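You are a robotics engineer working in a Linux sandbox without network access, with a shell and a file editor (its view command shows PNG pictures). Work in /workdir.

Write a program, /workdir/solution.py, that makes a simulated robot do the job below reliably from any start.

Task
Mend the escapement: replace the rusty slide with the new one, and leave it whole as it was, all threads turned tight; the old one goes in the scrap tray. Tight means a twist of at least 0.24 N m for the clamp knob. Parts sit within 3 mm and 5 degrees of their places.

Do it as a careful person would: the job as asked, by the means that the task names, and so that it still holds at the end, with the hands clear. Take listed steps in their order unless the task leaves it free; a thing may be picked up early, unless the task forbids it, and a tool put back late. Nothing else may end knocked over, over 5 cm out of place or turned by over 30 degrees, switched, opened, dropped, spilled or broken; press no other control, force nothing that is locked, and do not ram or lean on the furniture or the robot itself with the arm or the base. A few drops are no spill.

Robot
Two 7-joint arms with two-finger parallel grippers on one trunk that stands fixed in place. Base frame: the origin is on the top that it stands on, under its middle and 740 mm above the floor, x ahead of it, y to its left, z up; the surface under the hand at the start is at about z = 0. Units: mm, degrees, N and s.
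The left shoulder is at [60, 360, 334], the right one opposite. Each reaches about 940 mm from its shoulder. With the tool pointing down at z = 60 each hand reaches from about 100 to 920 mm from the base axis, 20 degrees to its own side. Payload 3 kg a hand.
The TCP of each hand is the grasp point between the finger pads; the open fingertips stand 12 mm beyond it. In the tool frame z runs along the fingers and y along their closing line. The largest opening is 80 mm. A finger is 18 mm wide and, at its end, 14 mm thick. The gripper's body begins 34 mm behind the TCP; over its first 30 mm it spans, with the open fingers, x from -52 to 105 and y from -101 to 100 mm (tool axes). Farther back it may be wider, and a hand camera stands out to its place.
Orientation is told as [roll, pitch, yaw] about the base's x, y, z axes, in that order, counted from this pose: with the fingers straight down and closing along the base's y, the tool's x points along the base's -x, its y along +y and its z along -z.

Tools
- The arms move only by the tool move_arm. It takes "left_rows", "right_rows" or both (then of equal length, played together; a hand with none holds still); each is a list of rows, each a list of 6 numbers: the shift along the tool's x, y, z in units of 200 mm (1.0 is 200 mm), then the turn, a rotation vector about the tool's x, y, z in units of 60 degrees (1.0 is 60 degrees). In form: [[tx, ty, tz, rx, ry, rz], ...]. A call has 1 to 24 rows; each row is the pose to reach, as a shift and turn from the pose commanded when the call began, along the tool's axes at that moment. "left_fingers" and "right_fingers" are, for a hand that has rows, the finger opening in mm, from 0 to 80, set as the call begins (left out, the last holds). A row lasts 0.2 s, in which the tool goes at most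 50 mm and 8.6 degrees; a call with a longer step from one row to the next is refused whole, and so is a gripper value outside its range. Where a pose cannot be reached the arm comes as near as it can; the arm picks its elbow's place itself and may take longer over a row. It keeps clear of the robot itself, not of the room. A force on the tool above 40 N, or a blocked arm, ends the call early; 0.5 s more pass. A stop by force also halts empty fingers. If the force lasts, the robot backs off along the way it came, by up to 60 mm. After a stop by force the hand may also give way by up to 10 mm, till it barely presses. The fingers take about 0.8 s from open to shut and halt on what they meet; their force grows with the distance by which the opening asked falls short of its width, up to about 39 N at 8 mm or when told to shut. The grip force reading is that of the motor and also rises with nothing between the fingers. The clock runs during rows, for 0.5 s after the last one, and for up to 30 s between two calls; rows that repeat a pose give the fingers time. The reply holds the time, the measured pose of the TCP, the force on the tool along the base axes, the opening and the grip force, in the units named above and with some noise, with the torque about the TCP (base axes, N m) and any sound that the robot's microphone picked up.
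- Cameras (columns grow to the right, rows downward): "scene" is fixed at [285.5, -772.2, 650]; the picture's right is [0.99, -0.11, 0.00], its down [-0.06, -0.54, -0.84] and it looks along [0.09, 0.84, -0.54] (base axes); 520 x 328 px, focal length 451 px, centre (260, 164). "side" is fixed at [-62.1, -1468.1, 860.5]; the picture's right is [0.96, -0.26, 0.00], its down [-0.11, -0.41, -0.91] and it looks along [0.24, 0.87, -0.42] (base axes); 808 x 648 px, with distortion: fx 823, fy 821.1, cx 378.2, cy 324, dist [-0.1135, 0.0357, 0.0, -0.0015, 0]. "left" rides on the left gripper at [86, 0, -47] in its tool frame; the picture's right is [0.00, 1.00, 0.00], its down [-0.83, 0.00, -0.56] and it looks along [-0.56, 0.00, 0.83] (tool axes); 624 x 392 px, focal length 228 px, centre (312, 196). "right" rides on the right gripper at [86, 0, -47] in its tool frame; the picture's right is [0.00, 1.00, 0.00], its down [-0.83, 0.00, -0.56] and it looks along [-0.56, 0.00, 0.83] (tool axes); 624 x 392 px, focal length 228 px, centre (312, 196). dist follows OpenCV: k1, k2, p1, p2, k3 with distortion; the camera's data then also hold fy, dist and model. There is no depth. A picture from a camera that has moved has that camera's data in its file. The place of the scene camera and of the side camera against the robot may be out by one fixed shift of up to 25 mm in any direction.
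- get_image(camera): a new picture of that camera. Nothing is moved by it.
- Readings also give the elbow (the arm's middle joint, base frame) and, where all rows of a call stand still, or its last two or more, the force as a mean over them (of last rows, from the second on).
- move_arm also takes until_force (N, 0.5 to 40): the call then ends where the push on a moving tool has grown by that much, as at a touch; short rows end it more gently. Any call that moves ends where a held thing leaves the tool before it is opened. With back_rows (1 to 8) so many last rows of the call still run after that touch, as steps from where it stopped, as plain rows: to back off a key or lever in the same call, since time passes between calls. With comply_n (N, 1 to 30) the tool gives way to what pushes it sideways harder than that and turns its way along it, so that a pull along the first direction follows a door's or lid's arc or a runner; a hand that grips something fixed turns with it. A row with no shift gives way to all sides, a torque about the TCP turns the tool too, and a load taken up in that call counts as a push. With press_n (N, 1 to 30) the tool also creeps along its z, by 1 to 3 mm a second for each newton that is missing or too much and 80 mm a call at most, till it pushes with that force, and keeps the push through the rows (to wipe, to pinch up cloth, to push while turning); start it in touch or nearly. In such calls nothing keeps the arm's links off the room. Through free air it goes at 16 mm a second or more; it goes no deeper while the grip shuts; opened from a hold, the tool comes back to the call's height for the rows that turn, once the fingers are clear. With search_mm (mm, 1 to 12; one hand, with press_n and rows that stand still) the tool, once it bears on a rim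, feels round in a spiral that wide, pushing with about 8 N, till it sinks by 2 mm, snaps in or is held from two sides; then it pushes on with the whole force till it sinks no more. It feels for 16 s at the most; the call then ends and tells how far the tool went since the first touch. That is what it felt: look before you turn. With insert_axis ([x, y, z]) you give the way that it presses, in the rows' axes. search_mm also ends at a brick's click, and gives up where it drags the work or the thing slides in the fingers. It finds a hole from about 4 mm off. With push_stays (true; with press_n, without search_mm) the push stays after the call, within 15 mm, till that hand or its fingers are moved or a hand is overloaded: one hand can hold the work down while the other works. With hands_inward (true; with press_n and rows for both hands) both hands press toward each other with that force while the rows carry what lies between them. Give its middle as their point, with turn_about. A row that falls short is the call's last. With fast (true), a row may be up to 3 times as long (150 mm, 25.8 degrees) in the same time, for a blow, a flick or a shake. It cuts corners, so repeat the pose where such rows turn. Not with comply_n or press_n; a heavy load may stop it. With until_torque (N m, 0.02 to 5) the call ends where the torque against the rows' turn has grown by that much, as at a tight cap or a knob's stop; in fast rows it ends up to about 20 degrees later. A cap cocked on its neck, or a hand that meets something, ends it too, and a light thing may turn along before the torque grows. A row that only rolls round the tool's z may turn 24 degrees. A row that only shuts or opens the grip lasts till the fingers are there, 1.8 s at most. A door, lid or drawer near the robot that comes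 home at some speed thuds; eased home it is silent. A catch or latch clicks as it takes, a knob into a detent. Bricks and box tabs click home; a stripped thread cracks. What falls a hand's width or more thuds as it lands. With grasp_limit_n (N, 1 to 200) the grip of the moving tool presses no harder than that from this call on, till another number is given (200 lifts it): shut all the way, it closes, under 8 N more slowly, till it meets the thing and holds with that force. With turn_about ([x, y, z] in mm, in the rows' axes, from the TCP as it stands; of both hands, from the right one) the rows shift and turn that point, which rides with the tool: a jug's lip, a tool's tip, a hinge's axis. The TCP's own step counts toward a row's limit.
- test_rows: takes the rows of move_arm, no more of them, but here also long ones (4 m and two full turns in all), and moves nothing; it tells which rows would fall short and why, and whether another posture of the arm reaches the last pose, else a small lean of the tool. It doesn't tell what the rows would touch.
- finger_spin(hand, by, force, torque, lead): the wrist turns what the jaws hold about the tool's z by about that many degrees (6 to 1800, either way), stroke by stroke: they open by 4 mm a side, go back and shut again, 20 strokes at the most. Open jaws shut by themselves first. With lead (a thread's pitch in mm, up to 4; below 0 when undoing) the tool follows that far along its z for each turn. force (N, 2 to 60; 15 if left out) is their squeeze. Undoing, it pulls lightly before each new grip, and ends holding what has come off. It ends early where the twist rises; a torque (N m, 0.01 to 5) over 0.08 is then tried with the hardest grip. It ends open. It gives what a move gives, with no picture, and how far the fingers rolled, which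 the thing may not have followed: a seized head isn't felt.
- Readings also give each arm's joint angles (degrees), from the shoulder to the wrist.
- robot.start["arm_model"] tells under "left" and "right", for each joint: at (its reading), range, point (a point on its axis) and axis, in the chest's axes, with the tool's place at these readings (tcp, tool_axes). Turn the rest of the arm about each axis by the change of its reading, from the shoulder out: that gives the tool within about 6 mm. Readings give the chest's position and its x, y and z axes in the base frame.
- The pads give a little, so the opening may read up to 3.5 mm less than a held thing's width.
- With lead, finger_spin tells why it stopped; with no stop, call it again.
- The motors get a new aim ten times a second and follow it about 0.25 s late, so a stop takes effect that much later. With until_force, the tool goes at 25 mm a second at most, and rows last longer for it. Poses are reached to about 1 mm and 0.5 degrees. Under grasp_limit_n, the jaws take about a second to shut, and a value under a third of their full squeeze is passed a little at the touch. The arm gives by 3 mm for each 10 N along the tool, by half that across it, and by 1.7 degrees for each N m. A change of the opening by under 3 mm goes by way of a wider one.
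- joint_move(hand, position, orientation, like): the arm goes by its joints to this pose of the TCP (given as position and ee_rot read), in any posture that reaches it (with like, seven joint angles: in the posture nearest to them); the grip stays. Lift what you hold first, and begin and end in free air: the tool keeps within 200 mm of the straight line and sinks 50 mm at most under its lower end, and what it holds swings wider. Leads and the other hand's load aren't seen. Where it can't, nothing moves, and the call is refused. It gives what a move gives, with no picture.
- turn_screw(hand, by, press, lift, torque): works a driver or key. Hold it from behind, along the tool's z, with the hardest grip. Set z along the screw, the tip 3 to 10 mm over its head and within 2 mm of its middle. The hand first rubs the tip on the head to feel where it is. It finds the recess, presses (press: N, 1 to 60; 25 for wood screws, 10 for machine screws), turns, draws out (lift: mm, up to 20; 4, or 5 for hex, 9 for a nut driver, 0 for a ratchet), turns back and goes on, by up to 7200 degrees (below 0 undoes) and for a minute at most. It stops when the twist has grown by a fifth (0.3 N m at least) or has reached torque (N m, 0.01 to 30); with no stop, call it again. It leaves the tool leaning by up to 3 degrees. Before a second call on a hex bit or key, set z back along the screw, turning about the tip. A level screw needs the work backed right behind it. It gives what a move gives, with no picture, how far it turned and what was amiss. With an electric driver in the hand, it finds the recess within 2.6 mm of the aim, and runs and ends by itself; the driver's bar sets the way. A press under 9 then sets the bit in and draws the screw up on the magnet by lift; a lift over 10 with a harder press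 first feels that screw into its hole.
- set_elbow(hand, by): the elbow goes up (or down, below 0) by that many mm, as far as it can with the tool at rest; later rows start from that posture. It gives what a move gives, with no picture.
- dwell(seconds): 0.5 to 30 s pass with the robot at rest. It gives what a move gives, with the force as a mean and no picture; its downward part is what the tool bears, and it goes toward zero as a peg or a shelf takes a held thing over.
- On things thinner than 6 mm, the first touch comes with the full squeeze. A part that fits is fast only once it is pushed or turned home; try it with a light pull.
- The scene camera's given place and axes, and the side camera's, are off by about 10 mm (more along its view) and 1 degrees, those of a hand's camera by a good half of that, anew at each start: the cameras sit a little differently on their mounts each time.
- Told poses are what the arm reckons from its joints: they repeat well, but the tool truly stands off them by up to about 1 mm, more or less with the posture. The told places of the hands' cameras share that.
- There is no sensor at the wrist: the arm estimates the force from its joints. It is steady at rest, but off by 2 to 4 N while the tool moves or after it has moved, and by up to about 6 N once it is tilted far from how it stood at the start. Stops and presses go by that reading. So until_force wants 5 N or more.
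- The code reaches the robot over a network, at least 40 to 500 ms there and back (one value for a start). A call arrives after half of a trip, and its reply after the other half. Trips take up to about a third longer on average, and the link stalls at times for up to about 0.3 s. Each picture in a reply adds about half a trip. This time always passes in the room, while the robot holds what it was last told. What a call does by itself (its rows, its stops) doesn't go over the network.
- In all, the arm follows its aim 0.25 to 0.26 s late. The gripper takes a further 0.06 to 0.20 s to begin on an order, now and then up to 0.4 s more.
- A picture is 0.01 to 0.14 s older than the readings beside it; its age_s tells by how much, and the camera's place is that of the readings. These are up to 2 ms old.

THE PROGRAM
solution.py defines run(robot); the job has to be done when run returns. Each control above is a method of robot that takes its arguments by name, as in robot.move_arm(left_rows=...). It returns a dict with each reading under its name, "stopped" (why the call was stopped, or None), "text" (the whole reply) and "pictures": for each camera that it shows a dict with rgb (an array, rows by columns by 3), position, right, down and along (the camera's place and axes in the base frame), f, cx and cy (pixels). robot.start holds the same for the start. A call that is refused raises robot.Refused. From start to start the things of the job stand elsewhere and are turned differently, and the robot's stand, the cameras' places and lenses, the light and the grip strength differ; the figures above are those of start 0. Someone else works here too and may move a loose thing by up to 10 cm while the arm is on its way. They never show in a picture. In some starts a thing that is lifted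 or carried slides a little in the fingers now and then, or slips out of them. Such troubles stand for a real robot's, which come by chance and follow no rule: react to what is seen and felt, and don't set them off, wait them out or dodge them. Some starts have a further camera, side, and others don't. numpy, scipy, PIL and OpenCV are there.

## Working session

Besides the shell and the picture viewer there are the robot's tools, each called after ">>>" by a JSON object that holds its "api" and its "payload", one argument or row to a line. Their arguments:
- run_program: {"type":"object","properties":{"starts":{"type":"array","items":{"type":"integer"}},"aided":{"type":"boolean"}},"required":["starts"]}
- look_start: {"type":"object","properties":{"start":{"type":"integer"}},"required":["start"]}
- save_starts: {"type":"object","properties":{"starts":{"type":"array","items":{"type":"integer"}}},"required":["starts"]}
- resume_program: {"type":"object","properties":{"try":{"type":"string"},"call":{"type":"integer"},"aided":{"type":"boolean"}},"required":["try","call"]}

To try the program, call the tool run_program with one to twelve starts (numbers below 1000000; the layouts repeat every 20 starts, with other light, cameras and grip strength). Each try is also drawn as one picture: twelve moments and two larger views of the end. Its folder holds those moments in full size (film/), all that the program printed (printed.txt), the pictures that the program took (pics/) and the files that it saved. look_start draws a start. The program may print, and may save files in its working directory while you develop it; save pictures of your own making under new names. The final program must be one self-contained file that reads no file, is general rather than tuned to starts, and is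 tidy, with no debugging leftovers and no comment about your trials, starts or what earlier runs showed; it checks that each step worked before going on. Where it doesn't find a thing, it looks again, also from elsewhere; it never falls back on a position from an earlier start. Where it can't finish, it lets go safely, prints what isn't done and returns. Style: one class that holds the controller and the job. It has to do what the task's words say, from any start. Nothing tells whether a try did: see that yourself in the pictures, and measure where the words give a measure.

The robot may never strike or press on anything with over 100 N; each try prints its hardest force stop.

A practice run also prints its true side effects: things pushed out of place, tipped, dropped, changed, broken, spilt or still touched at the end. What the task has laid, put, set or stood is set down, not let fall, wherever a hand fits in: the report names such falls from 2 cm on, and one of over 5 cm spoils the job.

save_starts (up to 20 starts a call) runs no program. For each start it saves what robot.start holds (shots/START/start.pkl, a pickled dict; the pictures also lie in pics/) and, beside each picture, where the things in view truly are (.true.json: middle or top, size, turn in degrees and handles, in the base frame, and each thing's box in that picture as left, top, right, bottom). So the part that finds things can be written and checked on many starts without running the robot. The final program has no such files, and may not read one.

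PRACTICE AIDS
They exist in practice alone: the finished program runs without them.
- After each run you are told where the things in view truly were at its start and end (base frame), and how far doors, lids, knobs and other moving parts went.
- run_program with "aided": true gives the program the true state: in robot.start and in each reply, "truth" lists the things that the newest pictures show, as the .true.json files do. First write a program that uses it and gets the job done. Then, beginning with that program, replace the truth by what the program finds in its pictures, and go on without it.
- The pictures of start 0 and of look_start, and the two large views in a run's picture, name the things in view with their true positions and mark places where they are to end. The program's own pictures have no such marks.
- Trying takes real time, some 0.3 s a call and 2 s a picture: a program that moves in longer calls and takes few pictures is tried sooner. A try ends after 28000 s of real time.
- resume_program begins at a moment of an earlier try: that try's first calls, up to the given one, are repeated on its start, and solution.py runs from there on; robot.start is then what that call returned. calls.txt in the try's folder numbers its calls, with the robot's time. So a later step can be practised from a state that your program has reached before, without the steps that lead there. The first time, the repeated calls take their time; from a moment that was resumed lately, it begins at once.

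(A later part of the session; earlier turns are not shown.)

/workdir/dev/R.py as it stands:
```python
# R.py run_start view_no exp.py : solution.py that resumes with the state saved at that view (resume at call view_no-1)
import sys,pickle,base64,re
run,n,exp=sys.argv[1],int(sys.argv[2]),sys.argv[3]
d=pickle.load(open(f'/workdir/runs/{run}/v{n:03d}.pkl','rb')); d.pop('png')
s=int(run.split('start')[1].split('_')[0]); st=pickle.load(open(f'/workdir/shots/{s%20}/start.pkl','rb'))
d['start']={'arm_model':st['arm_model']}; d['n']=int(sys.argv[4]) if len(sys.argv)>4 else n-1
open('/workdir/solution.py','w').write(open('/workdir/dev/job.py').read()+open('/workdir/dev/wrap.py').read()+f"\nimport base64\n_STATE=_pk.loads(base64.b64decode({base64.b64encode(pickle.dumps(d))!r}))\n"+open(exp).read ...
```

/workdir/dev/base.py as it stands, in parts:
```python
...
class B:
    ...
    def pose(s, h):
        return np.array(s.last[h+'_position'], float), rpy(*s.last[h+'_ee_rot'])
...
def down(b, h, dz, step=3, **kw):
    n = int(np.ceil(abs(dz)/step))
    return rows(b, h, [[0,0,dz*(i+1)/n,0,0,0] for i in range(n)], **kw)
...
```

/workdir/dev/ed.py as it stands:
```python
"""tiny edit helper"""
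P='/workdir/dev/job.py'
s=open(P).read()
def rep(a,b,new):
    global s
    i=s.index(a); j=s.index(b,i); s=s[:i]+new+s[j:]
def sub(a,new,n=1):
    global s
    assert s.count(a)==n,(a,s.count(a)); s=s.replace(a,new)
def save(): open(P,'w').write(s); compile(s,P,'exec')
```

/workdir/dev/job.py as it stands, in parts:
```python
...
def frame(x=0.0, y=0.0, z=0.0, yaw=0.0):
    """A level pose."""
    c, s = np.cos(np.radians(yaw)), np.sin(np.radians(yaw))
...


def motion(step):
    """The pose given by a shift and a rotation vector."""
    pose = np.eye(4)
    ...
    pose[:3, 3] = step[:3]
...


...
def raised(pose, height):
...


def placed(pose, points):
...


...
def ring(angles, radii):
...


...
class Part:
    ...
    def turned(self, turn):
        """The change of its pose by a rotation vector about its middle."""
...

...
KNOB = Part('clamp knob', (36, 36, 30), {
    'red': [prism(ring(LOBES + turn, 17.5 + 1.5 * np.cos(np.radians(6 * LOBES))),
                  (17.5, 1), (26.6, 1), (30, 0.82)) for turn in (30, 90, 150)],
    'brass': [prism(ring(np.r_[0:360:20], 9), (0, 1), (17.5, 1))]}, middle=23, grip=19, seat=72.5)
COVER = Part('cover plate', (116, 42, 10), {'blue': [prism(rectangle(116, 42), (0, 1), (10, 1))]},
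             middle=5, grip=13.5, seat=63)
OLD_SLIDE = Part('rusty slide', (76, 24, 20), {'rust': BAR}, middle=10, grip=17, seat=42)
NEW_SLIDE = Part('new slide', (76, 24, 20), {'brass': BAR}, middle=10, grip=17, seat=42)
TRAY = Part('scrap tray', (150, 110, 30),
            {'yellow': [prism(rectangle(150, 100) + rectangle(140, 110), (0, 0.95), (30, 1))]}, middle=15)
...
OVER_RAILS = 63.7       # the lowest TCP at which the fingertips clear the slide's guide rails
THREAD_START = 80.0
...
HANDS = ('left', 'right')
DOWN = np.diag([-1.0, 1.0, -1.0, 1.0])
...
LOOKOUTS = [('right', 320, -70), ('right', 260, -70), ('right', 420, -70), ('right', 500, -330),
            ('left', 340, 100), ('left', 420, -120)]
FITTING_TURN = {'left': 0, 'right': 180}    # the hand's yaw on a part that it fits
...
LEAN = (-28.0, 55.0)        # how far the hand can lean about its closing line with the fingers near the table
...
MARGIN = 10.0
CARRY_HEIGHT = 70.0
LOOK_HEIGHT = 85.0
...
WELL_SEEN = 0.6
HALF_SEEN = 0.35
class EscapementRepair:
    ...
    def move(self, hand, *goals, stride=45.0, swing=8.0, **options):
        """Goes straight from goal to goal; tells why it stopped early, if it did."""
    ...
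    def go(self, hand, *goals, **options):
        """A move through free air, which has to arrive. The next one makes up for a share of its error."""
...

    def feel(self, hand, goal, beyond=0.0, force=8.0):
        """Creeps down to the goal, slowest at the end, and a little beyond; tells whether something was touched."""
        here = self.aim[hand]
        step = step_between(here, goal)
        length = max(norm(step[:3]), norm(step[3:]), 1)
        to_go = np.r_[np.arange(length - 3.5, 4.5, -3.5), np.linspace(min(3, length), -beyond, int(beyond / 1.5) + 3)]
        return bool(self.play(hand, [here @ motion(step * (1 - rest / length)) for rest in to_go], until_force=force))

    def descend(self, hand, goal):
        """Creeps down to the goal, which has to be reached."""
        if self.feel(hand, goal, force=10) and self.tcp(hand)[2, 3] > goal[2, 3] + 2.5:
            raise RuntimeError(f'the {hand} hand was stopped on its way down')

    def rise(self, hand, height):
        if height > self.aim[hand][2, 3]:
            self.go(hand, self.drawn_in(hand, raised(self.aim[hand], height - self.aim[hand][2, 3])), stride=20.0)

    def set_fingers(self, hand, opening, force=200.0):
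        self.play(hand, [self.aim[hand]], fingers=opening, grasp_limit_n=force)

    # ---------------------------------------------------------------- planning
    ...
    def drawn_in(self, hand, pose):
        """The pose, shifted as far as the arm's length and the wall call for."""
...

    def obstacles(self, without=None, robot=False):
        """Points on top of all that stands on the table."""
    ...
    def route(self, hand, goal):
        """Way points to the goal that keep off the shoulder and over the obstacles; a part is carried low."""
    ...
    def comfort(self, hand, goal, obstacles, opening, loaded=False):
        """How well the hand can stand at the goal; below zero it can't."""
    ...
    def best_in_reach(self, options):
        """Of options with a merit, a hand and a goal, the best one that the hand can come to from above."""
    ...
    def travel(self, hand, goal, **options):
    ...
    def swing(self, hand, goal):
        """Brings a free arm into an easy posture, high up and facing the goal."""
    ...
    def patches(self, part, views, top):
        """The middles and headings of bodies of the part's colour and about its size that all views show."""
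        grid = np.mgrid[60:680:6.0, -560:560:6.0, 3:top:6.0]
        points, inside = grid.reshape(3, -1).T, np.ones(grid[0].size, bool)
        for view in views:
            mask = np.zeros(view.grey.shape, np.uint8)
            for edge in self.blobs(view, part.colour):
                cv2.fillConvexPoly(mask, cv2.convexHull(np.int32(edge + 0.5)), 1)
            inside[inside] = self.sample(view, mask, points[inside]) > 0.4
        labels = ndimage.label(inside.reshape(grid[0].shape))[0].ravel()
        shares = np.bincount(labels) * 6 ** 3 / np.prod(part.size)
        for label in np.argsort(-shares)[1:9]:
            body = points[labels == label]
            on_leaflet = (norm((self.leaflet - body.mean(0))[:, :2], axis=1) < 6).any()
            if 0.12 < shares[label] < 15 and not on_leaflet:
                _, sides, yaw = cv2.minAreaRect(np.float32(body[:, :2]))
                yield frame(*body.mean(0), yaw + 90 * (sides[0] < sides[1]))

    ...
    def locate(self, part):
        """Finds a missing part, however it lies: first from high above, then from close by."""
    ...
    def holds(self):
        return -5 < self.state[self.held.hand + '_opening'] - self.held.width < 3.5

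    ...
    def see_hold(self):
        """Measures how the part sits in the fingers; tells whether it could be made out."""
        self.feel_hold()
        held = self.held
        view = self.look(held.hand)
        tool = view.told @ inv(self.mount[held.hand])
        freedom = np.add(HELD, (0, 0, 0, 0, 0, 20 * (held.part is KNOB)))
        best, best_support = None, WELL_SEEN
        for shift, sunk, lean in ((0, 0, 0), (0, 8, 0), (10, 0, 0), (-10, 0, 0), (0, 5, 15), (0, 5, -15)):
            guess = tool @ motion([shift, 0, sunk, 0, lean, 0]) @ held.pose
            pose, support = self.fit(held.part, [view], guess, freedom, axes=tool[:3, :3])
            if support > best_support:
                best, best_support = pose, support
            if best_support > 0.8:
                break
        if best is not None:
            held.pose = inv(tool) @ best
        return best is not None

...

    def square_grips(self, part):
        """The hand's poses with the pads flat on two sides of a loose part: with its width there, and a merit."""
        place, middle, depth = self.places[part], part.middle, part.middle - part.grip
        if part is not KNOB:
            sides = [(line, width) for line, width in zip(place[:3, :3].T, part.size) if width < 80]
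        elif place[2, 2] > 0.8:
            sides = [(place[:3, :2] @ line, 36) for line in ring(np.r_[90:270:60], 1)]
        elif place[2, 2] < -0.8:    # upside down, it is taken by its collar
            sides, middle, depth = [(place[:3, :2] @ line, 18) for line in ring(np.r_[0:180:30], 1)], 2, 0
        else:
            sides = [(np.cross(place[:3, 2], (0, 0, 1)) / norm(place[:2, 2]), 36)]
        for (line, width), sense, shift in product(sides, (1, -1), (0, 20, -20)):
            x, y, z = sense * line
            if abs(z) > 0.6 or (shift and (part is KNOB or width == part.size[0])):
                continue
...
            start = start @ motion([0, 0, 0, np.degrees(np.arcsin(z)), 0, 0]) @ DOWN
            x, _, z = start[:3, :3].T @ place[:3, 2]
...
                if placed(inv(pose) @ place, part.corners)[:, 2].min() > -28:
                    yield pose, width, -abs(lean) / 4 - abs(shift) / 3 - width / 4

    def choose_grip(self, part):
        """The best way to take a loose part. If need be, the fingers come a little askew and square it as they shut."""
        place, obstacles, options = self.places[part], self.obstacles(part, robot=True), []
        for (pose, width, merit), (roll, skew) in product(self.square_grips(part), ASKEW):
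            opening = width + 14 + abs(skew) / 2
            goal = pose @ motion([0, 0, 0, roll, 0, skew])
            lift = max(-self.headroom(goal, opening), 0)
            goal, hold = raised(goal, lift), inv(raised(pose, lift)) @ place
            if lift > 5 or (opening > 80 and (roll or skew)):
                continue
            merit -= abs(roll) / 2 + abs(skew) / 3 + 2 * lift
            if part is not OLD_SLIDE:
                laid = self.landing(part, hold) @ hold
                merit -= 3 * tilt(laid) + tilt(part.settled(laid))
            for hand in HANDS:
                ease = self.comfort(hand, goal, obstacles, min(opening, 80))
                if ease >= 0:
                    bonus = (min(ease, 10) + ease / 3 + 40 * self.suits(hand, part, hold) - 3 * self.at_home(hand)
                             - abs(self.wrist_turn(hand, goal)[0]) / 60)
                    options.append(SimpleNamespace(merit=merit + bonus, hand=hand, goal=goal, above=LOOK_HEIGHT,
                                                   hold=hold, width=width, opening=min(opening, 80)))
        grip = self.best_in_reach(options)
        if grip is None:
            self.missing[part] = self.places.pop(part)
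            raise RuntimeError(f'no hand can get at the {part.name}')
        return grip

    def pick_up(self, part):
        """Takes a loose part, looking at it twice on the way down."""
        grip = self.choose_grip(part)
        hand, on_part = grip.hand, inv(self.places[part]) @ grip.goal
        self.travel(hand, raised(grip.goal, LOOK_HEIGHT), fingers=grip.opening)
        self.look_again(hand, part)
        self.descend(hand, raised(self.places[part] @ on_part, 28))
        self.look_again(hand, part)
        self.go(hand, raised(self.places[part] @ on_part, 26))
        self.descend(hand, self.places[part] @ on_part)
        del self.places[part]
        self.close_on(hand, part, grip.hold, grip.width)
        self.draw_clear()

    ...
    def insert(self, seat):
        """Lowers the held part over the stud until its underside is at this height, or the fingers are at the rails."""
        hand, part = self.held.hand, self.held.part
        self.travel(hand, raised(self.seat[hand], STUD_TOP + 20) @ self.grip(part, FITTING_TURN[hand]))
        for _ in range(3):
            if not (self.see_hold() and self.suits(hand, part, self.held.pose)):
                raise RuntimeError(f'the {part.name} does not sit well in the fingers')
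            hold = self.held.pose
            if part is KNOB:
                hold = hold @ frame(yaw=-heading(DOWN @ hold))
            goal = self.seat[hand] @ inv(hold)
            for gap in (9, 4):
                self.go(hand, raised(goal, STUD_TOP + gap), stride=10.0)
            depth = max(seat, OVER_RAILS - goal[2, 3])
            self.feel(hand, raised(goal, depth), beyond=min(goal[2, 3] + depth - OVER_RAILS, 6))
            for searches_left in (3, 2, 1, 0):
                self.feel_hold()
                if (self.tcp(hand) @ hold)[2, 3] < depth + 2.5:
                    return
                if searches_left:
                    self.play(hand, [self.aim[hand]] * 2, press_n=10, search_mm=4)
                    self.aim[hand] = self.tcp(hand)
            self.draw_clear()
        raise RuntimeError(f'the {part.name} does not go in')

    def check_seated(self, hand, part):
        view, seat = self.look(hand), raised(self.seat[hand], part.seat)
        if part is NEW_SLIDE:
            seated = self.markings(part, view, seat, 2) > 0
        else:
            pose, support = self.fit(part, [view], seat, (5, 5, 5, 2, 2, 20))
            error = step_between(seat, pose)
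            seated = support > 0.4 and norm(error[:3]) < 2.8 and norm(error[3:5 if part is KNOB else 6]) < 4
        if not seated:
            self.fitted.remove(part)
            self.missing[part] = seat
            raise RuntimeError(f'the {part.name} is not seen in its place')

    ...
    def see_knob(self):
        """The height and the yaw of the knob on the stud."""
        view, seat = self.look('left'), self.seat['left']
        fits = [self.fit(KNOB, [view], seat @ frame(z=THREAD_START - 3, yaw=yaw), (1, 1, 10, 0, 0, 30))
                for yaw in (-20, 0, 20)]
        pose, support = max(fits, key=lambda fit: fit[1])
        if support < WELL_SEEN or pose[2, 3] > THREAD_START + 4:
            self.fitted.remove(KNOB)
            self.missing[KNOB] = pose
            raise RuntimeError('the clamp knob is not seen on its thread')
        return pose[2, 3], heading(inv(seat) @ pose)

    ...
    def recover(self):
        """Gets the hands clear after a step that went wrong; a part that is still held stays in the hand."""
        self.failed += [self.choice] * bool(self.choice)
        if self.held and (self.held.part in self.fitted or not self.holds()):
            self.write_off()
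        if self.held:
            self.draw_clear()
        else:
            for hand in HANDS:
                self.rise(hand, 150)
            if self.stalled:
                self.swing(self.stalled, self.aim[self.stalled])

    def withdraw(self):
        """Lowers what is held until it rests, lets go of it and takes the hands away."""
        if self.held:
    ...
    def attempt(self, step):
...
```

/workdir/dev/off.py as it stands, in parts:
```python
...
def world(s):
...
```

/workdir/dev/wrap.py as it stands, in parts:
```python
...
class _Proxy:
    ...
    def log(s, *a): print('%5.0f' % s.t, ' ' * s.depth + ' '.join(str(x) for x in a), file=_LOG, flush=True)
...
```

View /workdir/v/a.png

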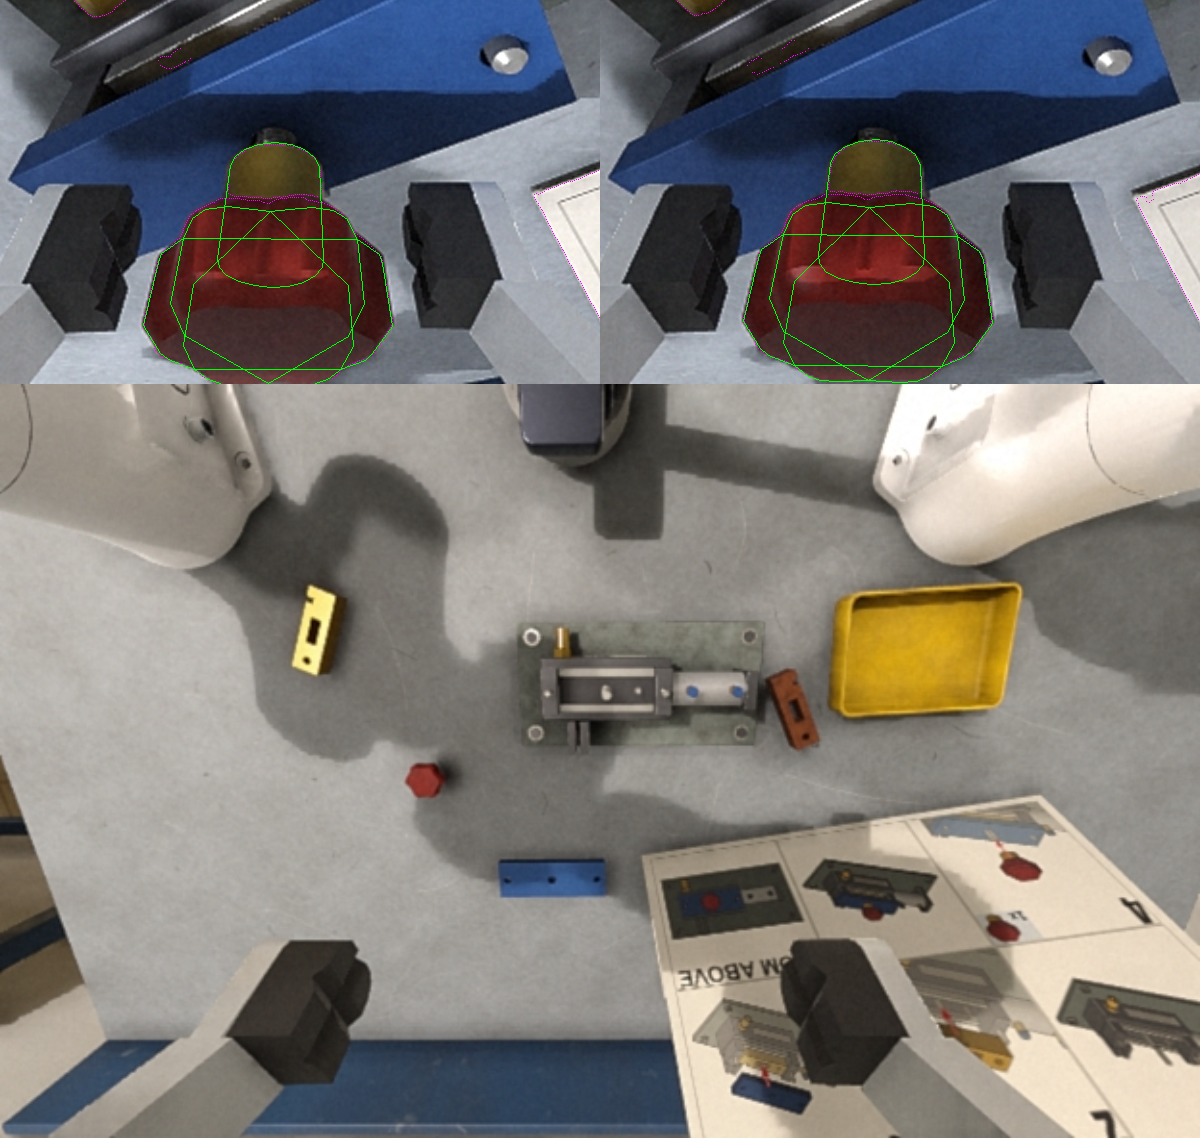

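```bash
cd /workdir/dev; python3 - <<'E'
from ed import *
sub("if support < WELL_SEEN or pose[2, 3] > THREAD_START + 4:","if support < HALF_SEEN or pose[2, 3] > THREAD_START + 4:")
sub("best, best_support = None, WELL_SEEN\n","best, best_support = None, (WELL_SEEN + HALF_SEEN) / 2\n")
sub("seated = support > 0.4 and","seated = support > HALF_SEEN and")
sub("return -5 < self.state[self.held.hand + '_opening'] - self.held.width < 3.5","return abs(self.state[self.held.hand + '_opening'] - self.held.width) < 5.5")
save()
E
cat > t10.py <<'E'
from off import *
import sys,time
s=int(sys.argv[1]); part={'o':OLD_SLIDE,'k':KNOB,'c':COVER,'n':NEW_SLIDE}[sys.argv[2]]; N=int(sys.argv[3])
J=world(s); K=J.seat['right']; J.wall=K[0,3]+445; J.fitted={OLD_SLIDE:set(),NEW_SLIDE:set(),COVER:{OLD_SLIDE},KNOB:{OLD_SLIDE,COVER}}[part]
if TRAY not in J.places: J.places[TRAY]=frame(K[0,3]-30,K[1,3]+280,0,90)
if part is NEW_SLIDE: J.places.pop(part,None)
J.best_in_reach=lambda o:max(o,key=lambda x:x.merit,default=None)
rng=np.random.default_rng(0); base=J.obstacles()
im=np.full((800,600,3),255,np.uint8); px=lambda p:(int(p[0]-50),int(400+K[1,3]+80-p[1]))
for p in base: cv2.circle(im,px(p),1,(int(200-min(p[2],70)*2.5),)*3,-1)
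bad=tot=0; t=time.time()
while tot<N:
    P=frame(*(K[:2,3]+rng.uniform((-130,-170),(130,330))),0,rng.uniform(0,360))
    P=P@part.turned([(0,0,0),(0,0,0),(90,0,0) if part is not COVER else (0,0,0),(180,0,0) if part is not COVER else (0,0,0)][rng.integers(4)]); P=raised(P,-placed(P,part.corners)[:,2].min())
    C=placed(P,part.corners); hull=cv2.convexHull(np.float32(C[:,:2])); near=base[norm(base[:,:2]-C[:,:2].mean(0),axis=1)<70]
    under=[q[2] for q in near if cv2.pointPolygonTest(hull,(float(q[0]),float(q[1])),True)>-1]
    if under and max(under)>9: continue
    if under: P=raised(P,8)
    if (abs(placed(inv(J.places[TRAY]),C)).max(0)<(75,55,99)).all(): P=raised(P,4)
    J.places[part]=P; tot+=1
    try: g=J.choose_grip(part); col=(0,160,0)
    except RuntimeError: bad+=1; col=(0,0,255)
    J.places.pop(part,None)
    cv2.polylines(im,[np.int32([px(q[0]) for q in hull])],True,col,1+(col[2]>0))
print(s,part.name,'bad',bad,'of',tot,round((time.time()-t)/N,2),'s each'); cv2.imwrite(f'/workdir/v/m{sys.argv[2]}.png',im[100:750,40:420])
E
(python3 t10.py 12 o 120 & python3 t10.py 12 k 120; wait; python3 t10.py 12 c 100); python3 -c "
import cv2,numpy as np
cv2.imwrite('/workdir/v/a.png',np.hstack([cv2.imread(f'/workdir/v/m{k}.png') for k in 'okc']))"
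```

```text
12 rusty slide bad 27 of 120 0.25 s each
12 clamp knob bad 33 of 120 0.36 s each
12 cover plate bad 47 of 100 0.13 s each
```

View /workdir/v/a.png

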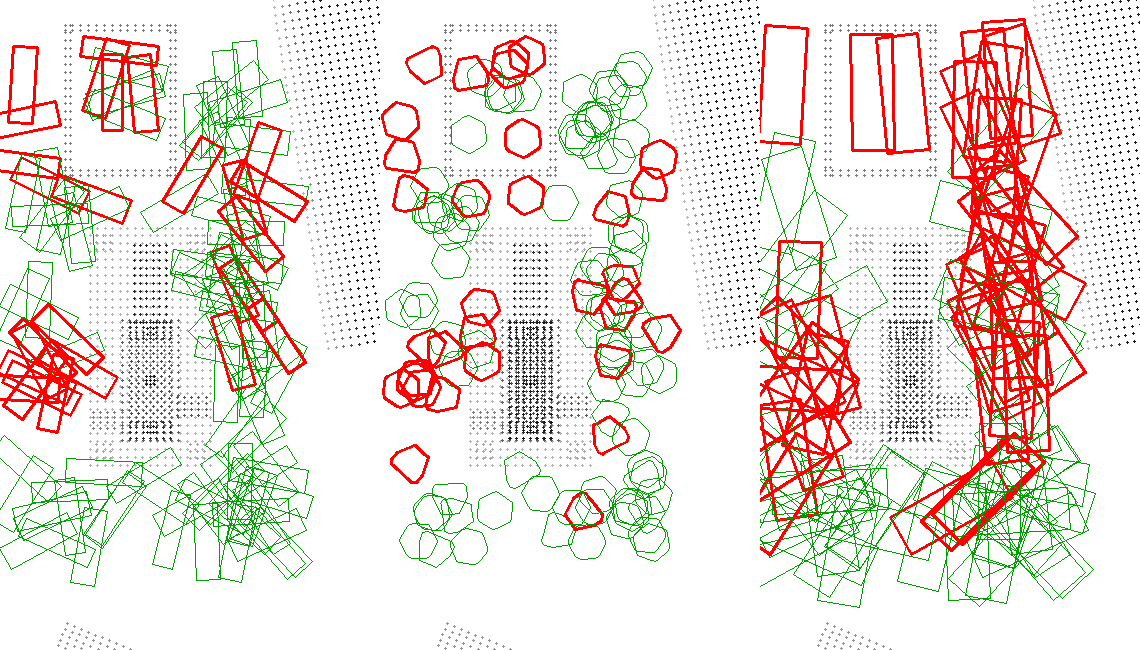

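```bash
cd /workdir/dev; python3 - <<'E'
from ed import *
rep("    def square_grips(self, part):","    def choose_grip",'''    def square_grips(self, part):
        """The hand's poses with the pads flat on two sides of a loose part: with its width there, and a merit."""
        place, depth = self.places[part], part.middle - part.grip
        if part is not KNOB:
            sides = [(line, width, part.middle) for line, width in zip(place[:3, :3].T, part.size) if width < 80]
        elif place[2, 2] > 0.8:
            sides = [(place[:3, :2] @ line, 36, part.middle) for line in ring(np.r_[90:270:60], 1)]
        elif place[2, 2] < -0.8:    # upside down, it is taken by its collar
            sides = [(place[:3, :2] @ line, 18, -2) for line in ring(np.r_[0:180:30], 1)]
        else:
            sides = [(np.cross(place[:3, 2], (0, 0, 1)) / norm(place[:2, 2]), 36, part.middle), (place[:3, 2], 30, 15)]
        for (line, width, middle), sense, shift in product(sides, (1, -1), (0, 20, -20)):
            x, y, z = sense * line
            if abs(z) > 0.6 or (shift and (part is KNOB or width == part.size[0])):
                continue
            start = frame(*placed(place, (shift, 0, middle)), np.degrees(np.arctan2(-x, y)))
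            start = start @ motion([0, 0, 0, np.degrees(np.arcsin(z)), 0, 0]) @ DOWN
            x, _, z = start[:3, :3].T @ place[:3, 2]
            for lean in {round(np.clip(np.degrees(np.arctan2(-x, -z)), *LEAN)), -26, -20, 0, 20, 40, 50}:
                pose = start @ motion([0, 0, 0, 0, lean, 0]) @ frame(z=depth)
                if placed(inv(pose) @ place, part.corners)[:, 2].min() > -28:
                    yield pose, width, -abs(lean) / 4 - abs(shift) / 3 - width / 4

''')
rep('''        grip = self.best_in_reach(options)
        if grip is None:''','''        hand, on_part =''','''        return self.best_in_reach(options)

    def drag_out(self, part):
        """Slides a part that is hemmed in toward the open, with the shut fingertips resting on it."""
        place = self.missing[part] = self.places.pop(part)
        obstacles, corners = self.obstacles(robot=True), placed(place, part.corners)
        middle = placed(place, (0, 0, part.middle))[:2]
        kerbs = obstacles[obstacles[:, 2] > corners[:, 2].min() + 3]
        tall = obstacles[obstacles[:, 2] > 25]
        half = np.divide(part.size, 2)

        def room(shift):
            for share in np.linspace(15 / norm(shift), 1, 10):
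                at = frame(*share * shift) @ place @ frame(z=half[2])
                if (abs(placed(inv(at), np.c_[kerbs[:, :2], np.full(len(kerbs), at[2, 3])])) < half).all(1).any():
                    return 0
            return min(norm(tall[:, :2] - middle - shift, axis=1).min(), 110) - norm(shift) / 10

        shifts = np.vstack([ring(np.r_[0:360:15], length) for length in (25, 60, 120, 180)])
        shifts = [(gain, shift) for shift in shifts if (gain := room(shift)) > 0]
        options = []
        for hand, yaw, lean in product(HANDS, range(0, 360, 30), (0, 25, 50)):
            goal = frame(*middle, corners[:, 2].max(), yaw) @ DOWN @ motion([0, 0, 0, 0, lean, 0]) @ frame(6, 0, -12)
            if self.comfort(hand, goal, obstacles, 0) >= 0:
                for gain, shift in shifts:
                    ease = min(self.comfort(hand, frame(*shift * i / 3) @ goal, obstacles, 0) for i in (1, 2, 3))
                    if ease >= 0:
                        options.append(SimpleNamespace(merit=gain + min(ease, 10) - lean / 10, hand=hand, goal=goal,
                                                       above=LOOK_HEIGHT, shift=shift))
        drag = self.best_in_reach(options)
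        if drag is None:
            raise RuntimeError(f'no hand can get at the {part.name}')
        self.travel(drag.hand, raised(drag.goal, LOOK_HEIGHT), fingers=0)
        self.descend(drag.hand, raised(drag.goal, 15))
        if self.feel(drag.hand, drag.goal, beyond=6, force=6):
            pressed = raised(self.aim[drag.hand], -2)
            self.move(drag.hand, pressed, frame(*drag.shift) @ pressed, stride=8.0, until_force=25)
        self.rise(drag.hand, 150)

    def pick_up(self, part):
        """Takes a loose part, looking at it twice on the way down."""
        grip = self.choose_grip(part)
        if grip is None:
            self.drag_out(part)
            raise RuntimeError(f'the {part.name} was hemmed in')
''')
sub("CARRY_HEIGHT = 70.0","CARRY_HEIGHT = 60.0")
sub('''        if self.feel(hand, goal, force=10) and''','''        if self.feel(hand, goal, force=10) and''')
sub("def feel(self, hand, goal, beyond=0.0, force=8.0):","def feel(self, hand, goal, beyond=0.0, force=8.0, stride=3.5):")
sub("np.arange(length - 3.5, 4.5, -3.5)","np.arange(length - stride, 4.5, -stride)")
sub("beyond=min(goal[2, 3] + depth - OVER_RAILS, 6))","beyond=min(goal[2, 3] + depth - OVER_RAILS, 6), stride=2.3)")
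save()
E
cat > x1.py <<'E'
def _experiment(J, px):
    J.missing.setdefault(OLD_SLIDE, frame(263, 213)); J.places.pop(OLD_SLIDE, None)
    J.locate(OLD_SLIDE)
    for part in (OLD_SLIDE, COVER, KNOB, NEW_SLIDE):
        before = J.places[part][:2, 3].round()
        if J.attempt(lambda: J.drag_out(part)): px.log('DRAGGED', part.name, before)
        J.locate(part)
E
python3 R.py 025_start12 208 x1.py; grep -e '#20[5-8] ' -e view208 ../runs/025_start12/log.txt | cut -c1-150 | head; sed -n 205,209p ../runs/025_start12/calls.txt
```

```text
  358  #206 R 2  [275.5, 204.5, 150.7] [0.2, 19.8, 44.8] F [0.9, -0.2, -0.5] Tz 0.0 op 80.1 0.1 j [72, 32, -5, 98, 11, 69, 16]  
  363    #207 R 18 {'right_fingers': 80.0} [260.1, -159.1, 380.4] [-0.1, 20.1, 0.3] F [-0.1, -0.6, 1.4] Tz -0.1 op 80.1 0.0 j [56, -42, -16, 146, 4, 8
  368  < overview [view210,view208,view212]
  368  > refresh_places [view210,view208,view212] 
  368   > spot scrap tray [view210,view208,view212] 
  368    fit scrap tray [view210,view208,view212] <208.2 326.0 0.0|0.0 0.0 93.6> -> [<205.2 325.2 0.0|0.0 0.0 93.5>,0.84] 0.0s
  368   > spot new slide [view210,view208,view212] 
  368    fit new slide [view210,view208,view212] <207.7 330.4 0.0|0.0 0.0 94.1> -> [<207.7 330.4 0.0|0.0 0.0 94.1>,0.00] 0.0s
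  368    fit new slide [view210,view208,view212] <655.8 503.9 0.0|0.0 0.0 90.0> -> [<675.2 523.6 0.0|0.0 0.0 98.5>,0.34] 0.1s
  368    fit new slide [view210,view208,view212] <84.9 337.3 0.0|0.0 0.0 108.4> -> [<89.5 352.0 0.0|0.0 0.0 120.5>,0.33] 0.1s
205 356.3 s get_image
206 358.4 s move_arm
207 362.7 s move_arm
208 363.0 s get_image
209 365.5 s move_arm
```

>>> {"api": "resume_program", "payload": {
  "try": "025_start12",
  "call": 207,
  "aided": true
}}

```text
start 12: the program ran to its end; ended at 575 s after 95 calls; force stops 1, the hardest at 40 N; side effects: esc slide old was dropped, not set down; picture: runs/026_start12/film.png
truly, at the start (base frame, mm): new slide middle [188.0, -239.0, 10.0], turned 158.0 degrees; cover plate middle [240.0, 30.0, 68.0], turned -90.0 degrees; clamp knob middle [240.0, 30.0, 87.0], turned -90.0 degrees; scrap tray top [210.0, 310.0, 4.0], turned -90.0 degrees; leaflet middle [483.0, 292.0, 133.0], turned -81.0 degrees
truly, at the end (base frame, mm): new slide middle [191.0, -239.0, 10.0], turned 158.0 degrees; cover plate middle [436.0, -38.0, 5.0], turned -89.0 degrees; clamp knob middle [352.0, -150.0, 15.0], turned 121.0 degrees; rusty slide middle [287.0, 213.0, 10.0], turned -155.0 degrees; scrap tray top [208.0, 322.0, 4.0], turned -87.0 degrees
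574 ide=35.0 if self.held else 48.0, **options)
    ~~~~~~~^^^^^^^^^^^^^^^^^^^^^^^^^^^^^^^^^^^^^^^^^^^^^^^^^^^^^^^^^^^^^^^^^^^^^^^^^^^^^^
  File "solution.py", line 255, in go
    raise RuntimeError(f'the {hand} hand did not arrive ({stopped})')
RuntimeError: the left hand did not arrive (out of reach)

t 574.4 calls 302
```

```bash
cd /workdir; awk '/> drag_out/{p=1} /DRAGGED/{print; p=0} p' runs/026_start12/log.txt | grep -v -e truth -e '> travel' -e '> best_in' | sed "s/'until_force'/uf/; s/  */ /g; s/, /,/g; s/stopped in row/r/; s/the force on the tool changed.*/force/" | cut -c1-200; tail -32 runs/026_start12/log.txt | grep -e '#' -e '>' | cut -c1-200
```

```text
 387 > drag_out rusty slide 
 387 #226 test right every row is in reach
 387 < best_in_reach {merit=51.88 hand=right goal=<262.3 211.9 33.4|0.0 25.0 30.0 v> shift=[25.0,0.0]}
 395 #227 R 24 {'right_fingers': 0.0} [246.0,191.2,151.0] [-0.1,23.7,71.6] F [-1.2,0.3,0.9] Tz -0.04 op 0.0 34.3 j [69,32,2,98,-1,74,1] 
 398 #228 R 9 {'right_fingers': 0.0} [262.7,212.0,117.9] [-0.1,25.0,30.0] F [0.0,0.2,1.5] Tz 0.03 op 0.0 34.5 j [66,37,0,96,15,69,28] 
 403 #229 R 21 {uf: 10} [262.0,212.3,48.7] [-0.1,25.0,30.0] F [-0.5,0.5,2.3] Tz 0.14 op 0.0 33.5 j [67,44,0,94,17,63,26] 
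 405 #230 R 9 {uf: 6} [262.5,212.6,35.6] [-0.1,25.0,30.0] F [-1.3,-1.2,2.4] Tz 0.09 op 0.0 33.4 j [67,46,0,94,17,62,26] STOP r 7 (right hand): force
 407 #231 R 5 {uf: 25} [286.7,212.3,35.4] [0.0,25.0,30.1] F [-3.2,-0.4,5.2] Tz 0.12 op 0.0 33.8 j [65,47,-1,91,16,64,25] 
 409 #232 R 7 [288.0,211.5,149.8] [-0.1,25.0,30.0] F [-0.5,-1.2,-0.2] Tz -0.09 op 0.0 33.6 j [64,36,0,92,14,74,28] 
 409 DRAGGED rusty slide [263. 212.]
 436 > drag_out cover plate 
 447 #250 R 24 [424.7,-254.9,380.3] [0.3,7.8,86.0] F [-0.4,1.7,-0.1] Tz -0.05 op 79.6 0.2 j [15,-30,4,140,-5,73,-66] 
 451 #251 R 16 [430.2,-520.3,380.6] [-0.1,0.1,0.1] F [-0.6,1.6,1.9] Tz 0.04 op 79.6 0.1 j [-15,-28,-8,139,-4,68,-20] 
 451 #252 test left every row is in reach
 451 < best_in_reach {merit=117.50 hand=left goal=<452.4 -33.3 22.0|0.0 0.0 120.0 v> shift=[-21.7,-12.5]}
 457 #253 L 24 {'left_fingers': 0.0} [421.6,133.1,479.2] [-0.3,-0.3,-165.2] F [1.8,1.3,-0.2] Tz -0.02 op 0.0 32.0 j [80,-31,-37,121,-18,86,-116] 
 461 #254 L 14 {'left_fingers': 0.0} [451.8,-32.9,107.1] [0.2,-0.1,119.8] F [1.6,0.5,0.0] Tz 0.09 op 0.0 32.5 j [73,25,-27,126,20,34,-209] 
 466 #255 L 21 {uf: 10} [452.7,-33.4,37.6] [0.2,-0.1,119.9] F [0.2,-0.4,0.0] Tz 0.04 op 0.0 32.4 j [46,31,-1,124,1,24,-196] 
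 468 #256 L 9 {uf: 6} [452.8,-33.8,22.4] [0.2,-0.1,119.9] F [1.6,0.7,0.2] Tz 0.16 op 0.0 31.5 j [45,34,0,124,1,23,-196] STOP r 8 (left hand): force
 470 #257 L 5 {uf: 25} [430.5,-46.6,22.3] [0.0,0.0,119.9] F [1.6,0.7,4.9] Tz 0.18 op 0.0 32.2 j [48,33,0,125,0,22,-192] 
 473 #258 L 8 [430.1,-45.9,149.6] [0.0,0.0,119.9] F [1.4,0.2,-0.7] Tz -0.01 op 0.0 32.5 j [47,16,0,127,0,37,-192] 
 473 DRAGGED cover plate [449. -28.]
 499 > drag_out clamp knob 
 499 #275 test left every row is in reach
 499 < best_in_reach {merit=117.50 hand=left goal=<325.1 -150.8 42.0|0.0 0.0 0.0 v> shift=[25.0,0.0]}
 518 #276 L 13 {'left_fingers': 0.0} [325.4,-150.7,127.3] [-0.1,-0.1,0.0] F [1.5,-0.5,-1.2] Tz 0.07 op 0.0 33.5 j [86,24,-23,122,15,37,52] 
 523 #277 L 21 {uf: 10} [324.6,-150.5,57.0] [-0.1,-0.1,0.0] F [1.4,0.3,-0.8] Tz -0.02 op 0.0 33.3 j [82,33,-18,120,20,30,49] 
 525 #278 L 9 {uf: 6} [325.5,-151.2,41.5] [-0.1,-0.1,0.0] F [1.9,1.0,-0.5] Tz 0.04 op 0.0 32.9 j [81,35,-17,120,21,28,48] STOP r 9 (left hand): force
 527 #279 L 5 {uf: 25} [349.8,-151.0,41.2] [0.0,0.0,0.0] F [-1.6,0.6,4.3] Tz 0.08 op 0.0 33.4 j [79,36,-17,117,20,30,46] 
 529 #280 L 7 [349.6,-150.7,150.1] [-0.1,-0.1,0.0] F [0.8,0.7,-1.4] Tz -0.16 op 0.0 33.6 j [82,23,-22,119,13,40,52] 
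 529 DRAGGED clamp knob [ 331. -151.]
 550 > drag_out new slide 
 550 #296 test left every row is in reach
 550 < best_in_reach {merit=117.50 hand=left goal=<182.9 -239.4 32.0|0.0 0.0 0.0 v> shift=[21.7,12.5]}
 562 #297 L 11 {'left_fingers': 0.0} [183.5,-239.8,117.3] [0.1,0.0,0.2] F [0.9,0.3,0.1] Tz 0.03 op 0.0 33.8 j [59,30,20,113,-16,40,89] 
 567 #298 L 21 {uf: 10} [183.1,-239.6,47.0] [0.1,0.0,0.2] F [0.7,0.9,-0.1] Tz 0.05 op 0.0 34.2 j [61,38,17,112,-19,33,91] 
 569 #299 L 10 {uf: 6} [183.3,-239.5,32.4] [0.1,0.0,0.2] F [0.5,1.6,0.2] Tz -0.01 op 0.0 33.5 j [62,40,16,111,-20,32,92] STOP r 9 (left hand): force
 571 #300 L 5 {uf: 25} [190.4,-236.0,32.6] [0.0,0.0,0.3] F [1.0,0.7,-0.2] Tz 0.03 op 5.9 0.1 j [61,40,16,112,-20,31,91] STOP r 4 (left hand): the force on the tool passed its limit at 40 N (the readin
 573 #301 L 7 [190.5,-236.5,149.9] [0.0,0.0,0.3] F [0.8,0.0,-1.6] Tz -0.09 op 0.0 0.0 j [58,26,21,114,-13,43,87] 
 573 DRAGGED new slide [ 189. -239.]
  573  > overview left 420 -120 
  573   > travel left <420.0 -210.0 380.0|0.0 20.0 0.0 v> {'fingers': 80}
  574    #302 L 14 {'left_fingers': 80.0} [190.9, -236.2, 209.2] [0.2, -0.1, 0.1] F [1.0, 0.4, -1.5] Tz -0.03 op 79.9 0.1 j [56, 20, 23, 112, -10, 50, 85]  
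```

```bash
cd /workdir/dev; python3 - <<'E'
from ed import *
rep("    def rise(self, hand, height):","    def set_fingers",'''    def rise(self, hand, height):
        climb = height - self.aim[hand][2, 3]
        if climb > 0:
            top = self.drawn_in(hand, raised(self.aim[hand], climb))
            self.go(hand, raised(self.aim[hand], min(climb, 45)), top, stride=20.0)

''')
sub('''            if self.stalled:
                self.swing(self.stalled, self.aim[self.stalled])
''','''            if self.stalled:
                hand, middle = self.stalled, self.seat.get('right', frame(350))
                self.move(hand, *self.route(hand, frame(*(middle - self.aim[hand])[:2, 3]) @ self.aim[hand]))
                self.swing(hand, middle)
''')
sub("np.mgrid[60:680:6.0, -560:560:6.0, 3:top:6.0]","np.mgrid[0:790:6.0, -900:900:6.0, 3:top:6.0]")
sub('''('left', 340, 100), ('left', 420, -120)]''','''('left', 340, 100), ('left', 420, -120), ('right', 440, -600), ('left', 330, 560)]''')
sub('''            on_leaflet = (norm((self.leaflet - body.mean(0))[:, :2], axis=1) < 6).any()
            if 0.12 < shares[label] < 15 and not on_leaflet:''','''            on_leaflet = (norm((self.leaflet - body.mean(0))[:, :2], axis=1) < 6).any()
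            if 0.12 < shares[label] < 15 and not on_leaflet and body[:, 0].mean() < self.wall:''')
save()
E
sed -i 's/    try: g=J.choose_grip(part); col=(0,160,0)/    J.travel=J.descend=J.rise=lambda *a,**k:None; J.feel=lambda *a,**k:False; g=J.choose_grip(part); col=(0,160,0)\n    try:\n        if g is None: J.drag_out(part); col=(255,100,0)/' t10.py
(python3 t10.py 12 o 120 & python3 t10.py 12 k 120; wait; python3 t10.py 12 c 100); python3 -c "
import cv2,numpy as np
cv2.imwrite('/workdir/v/a.png',np.hstack([cv2.imread(f'/workdir/v/m{k}.png') for k in 'okc']))"
```

```text
12 rusty slide bad 11 of 120 0.53 s each
12 clamp knob bad 7 of 120 1.02 s each
12 cover plate bad 14 of 100 0.67 s each
```

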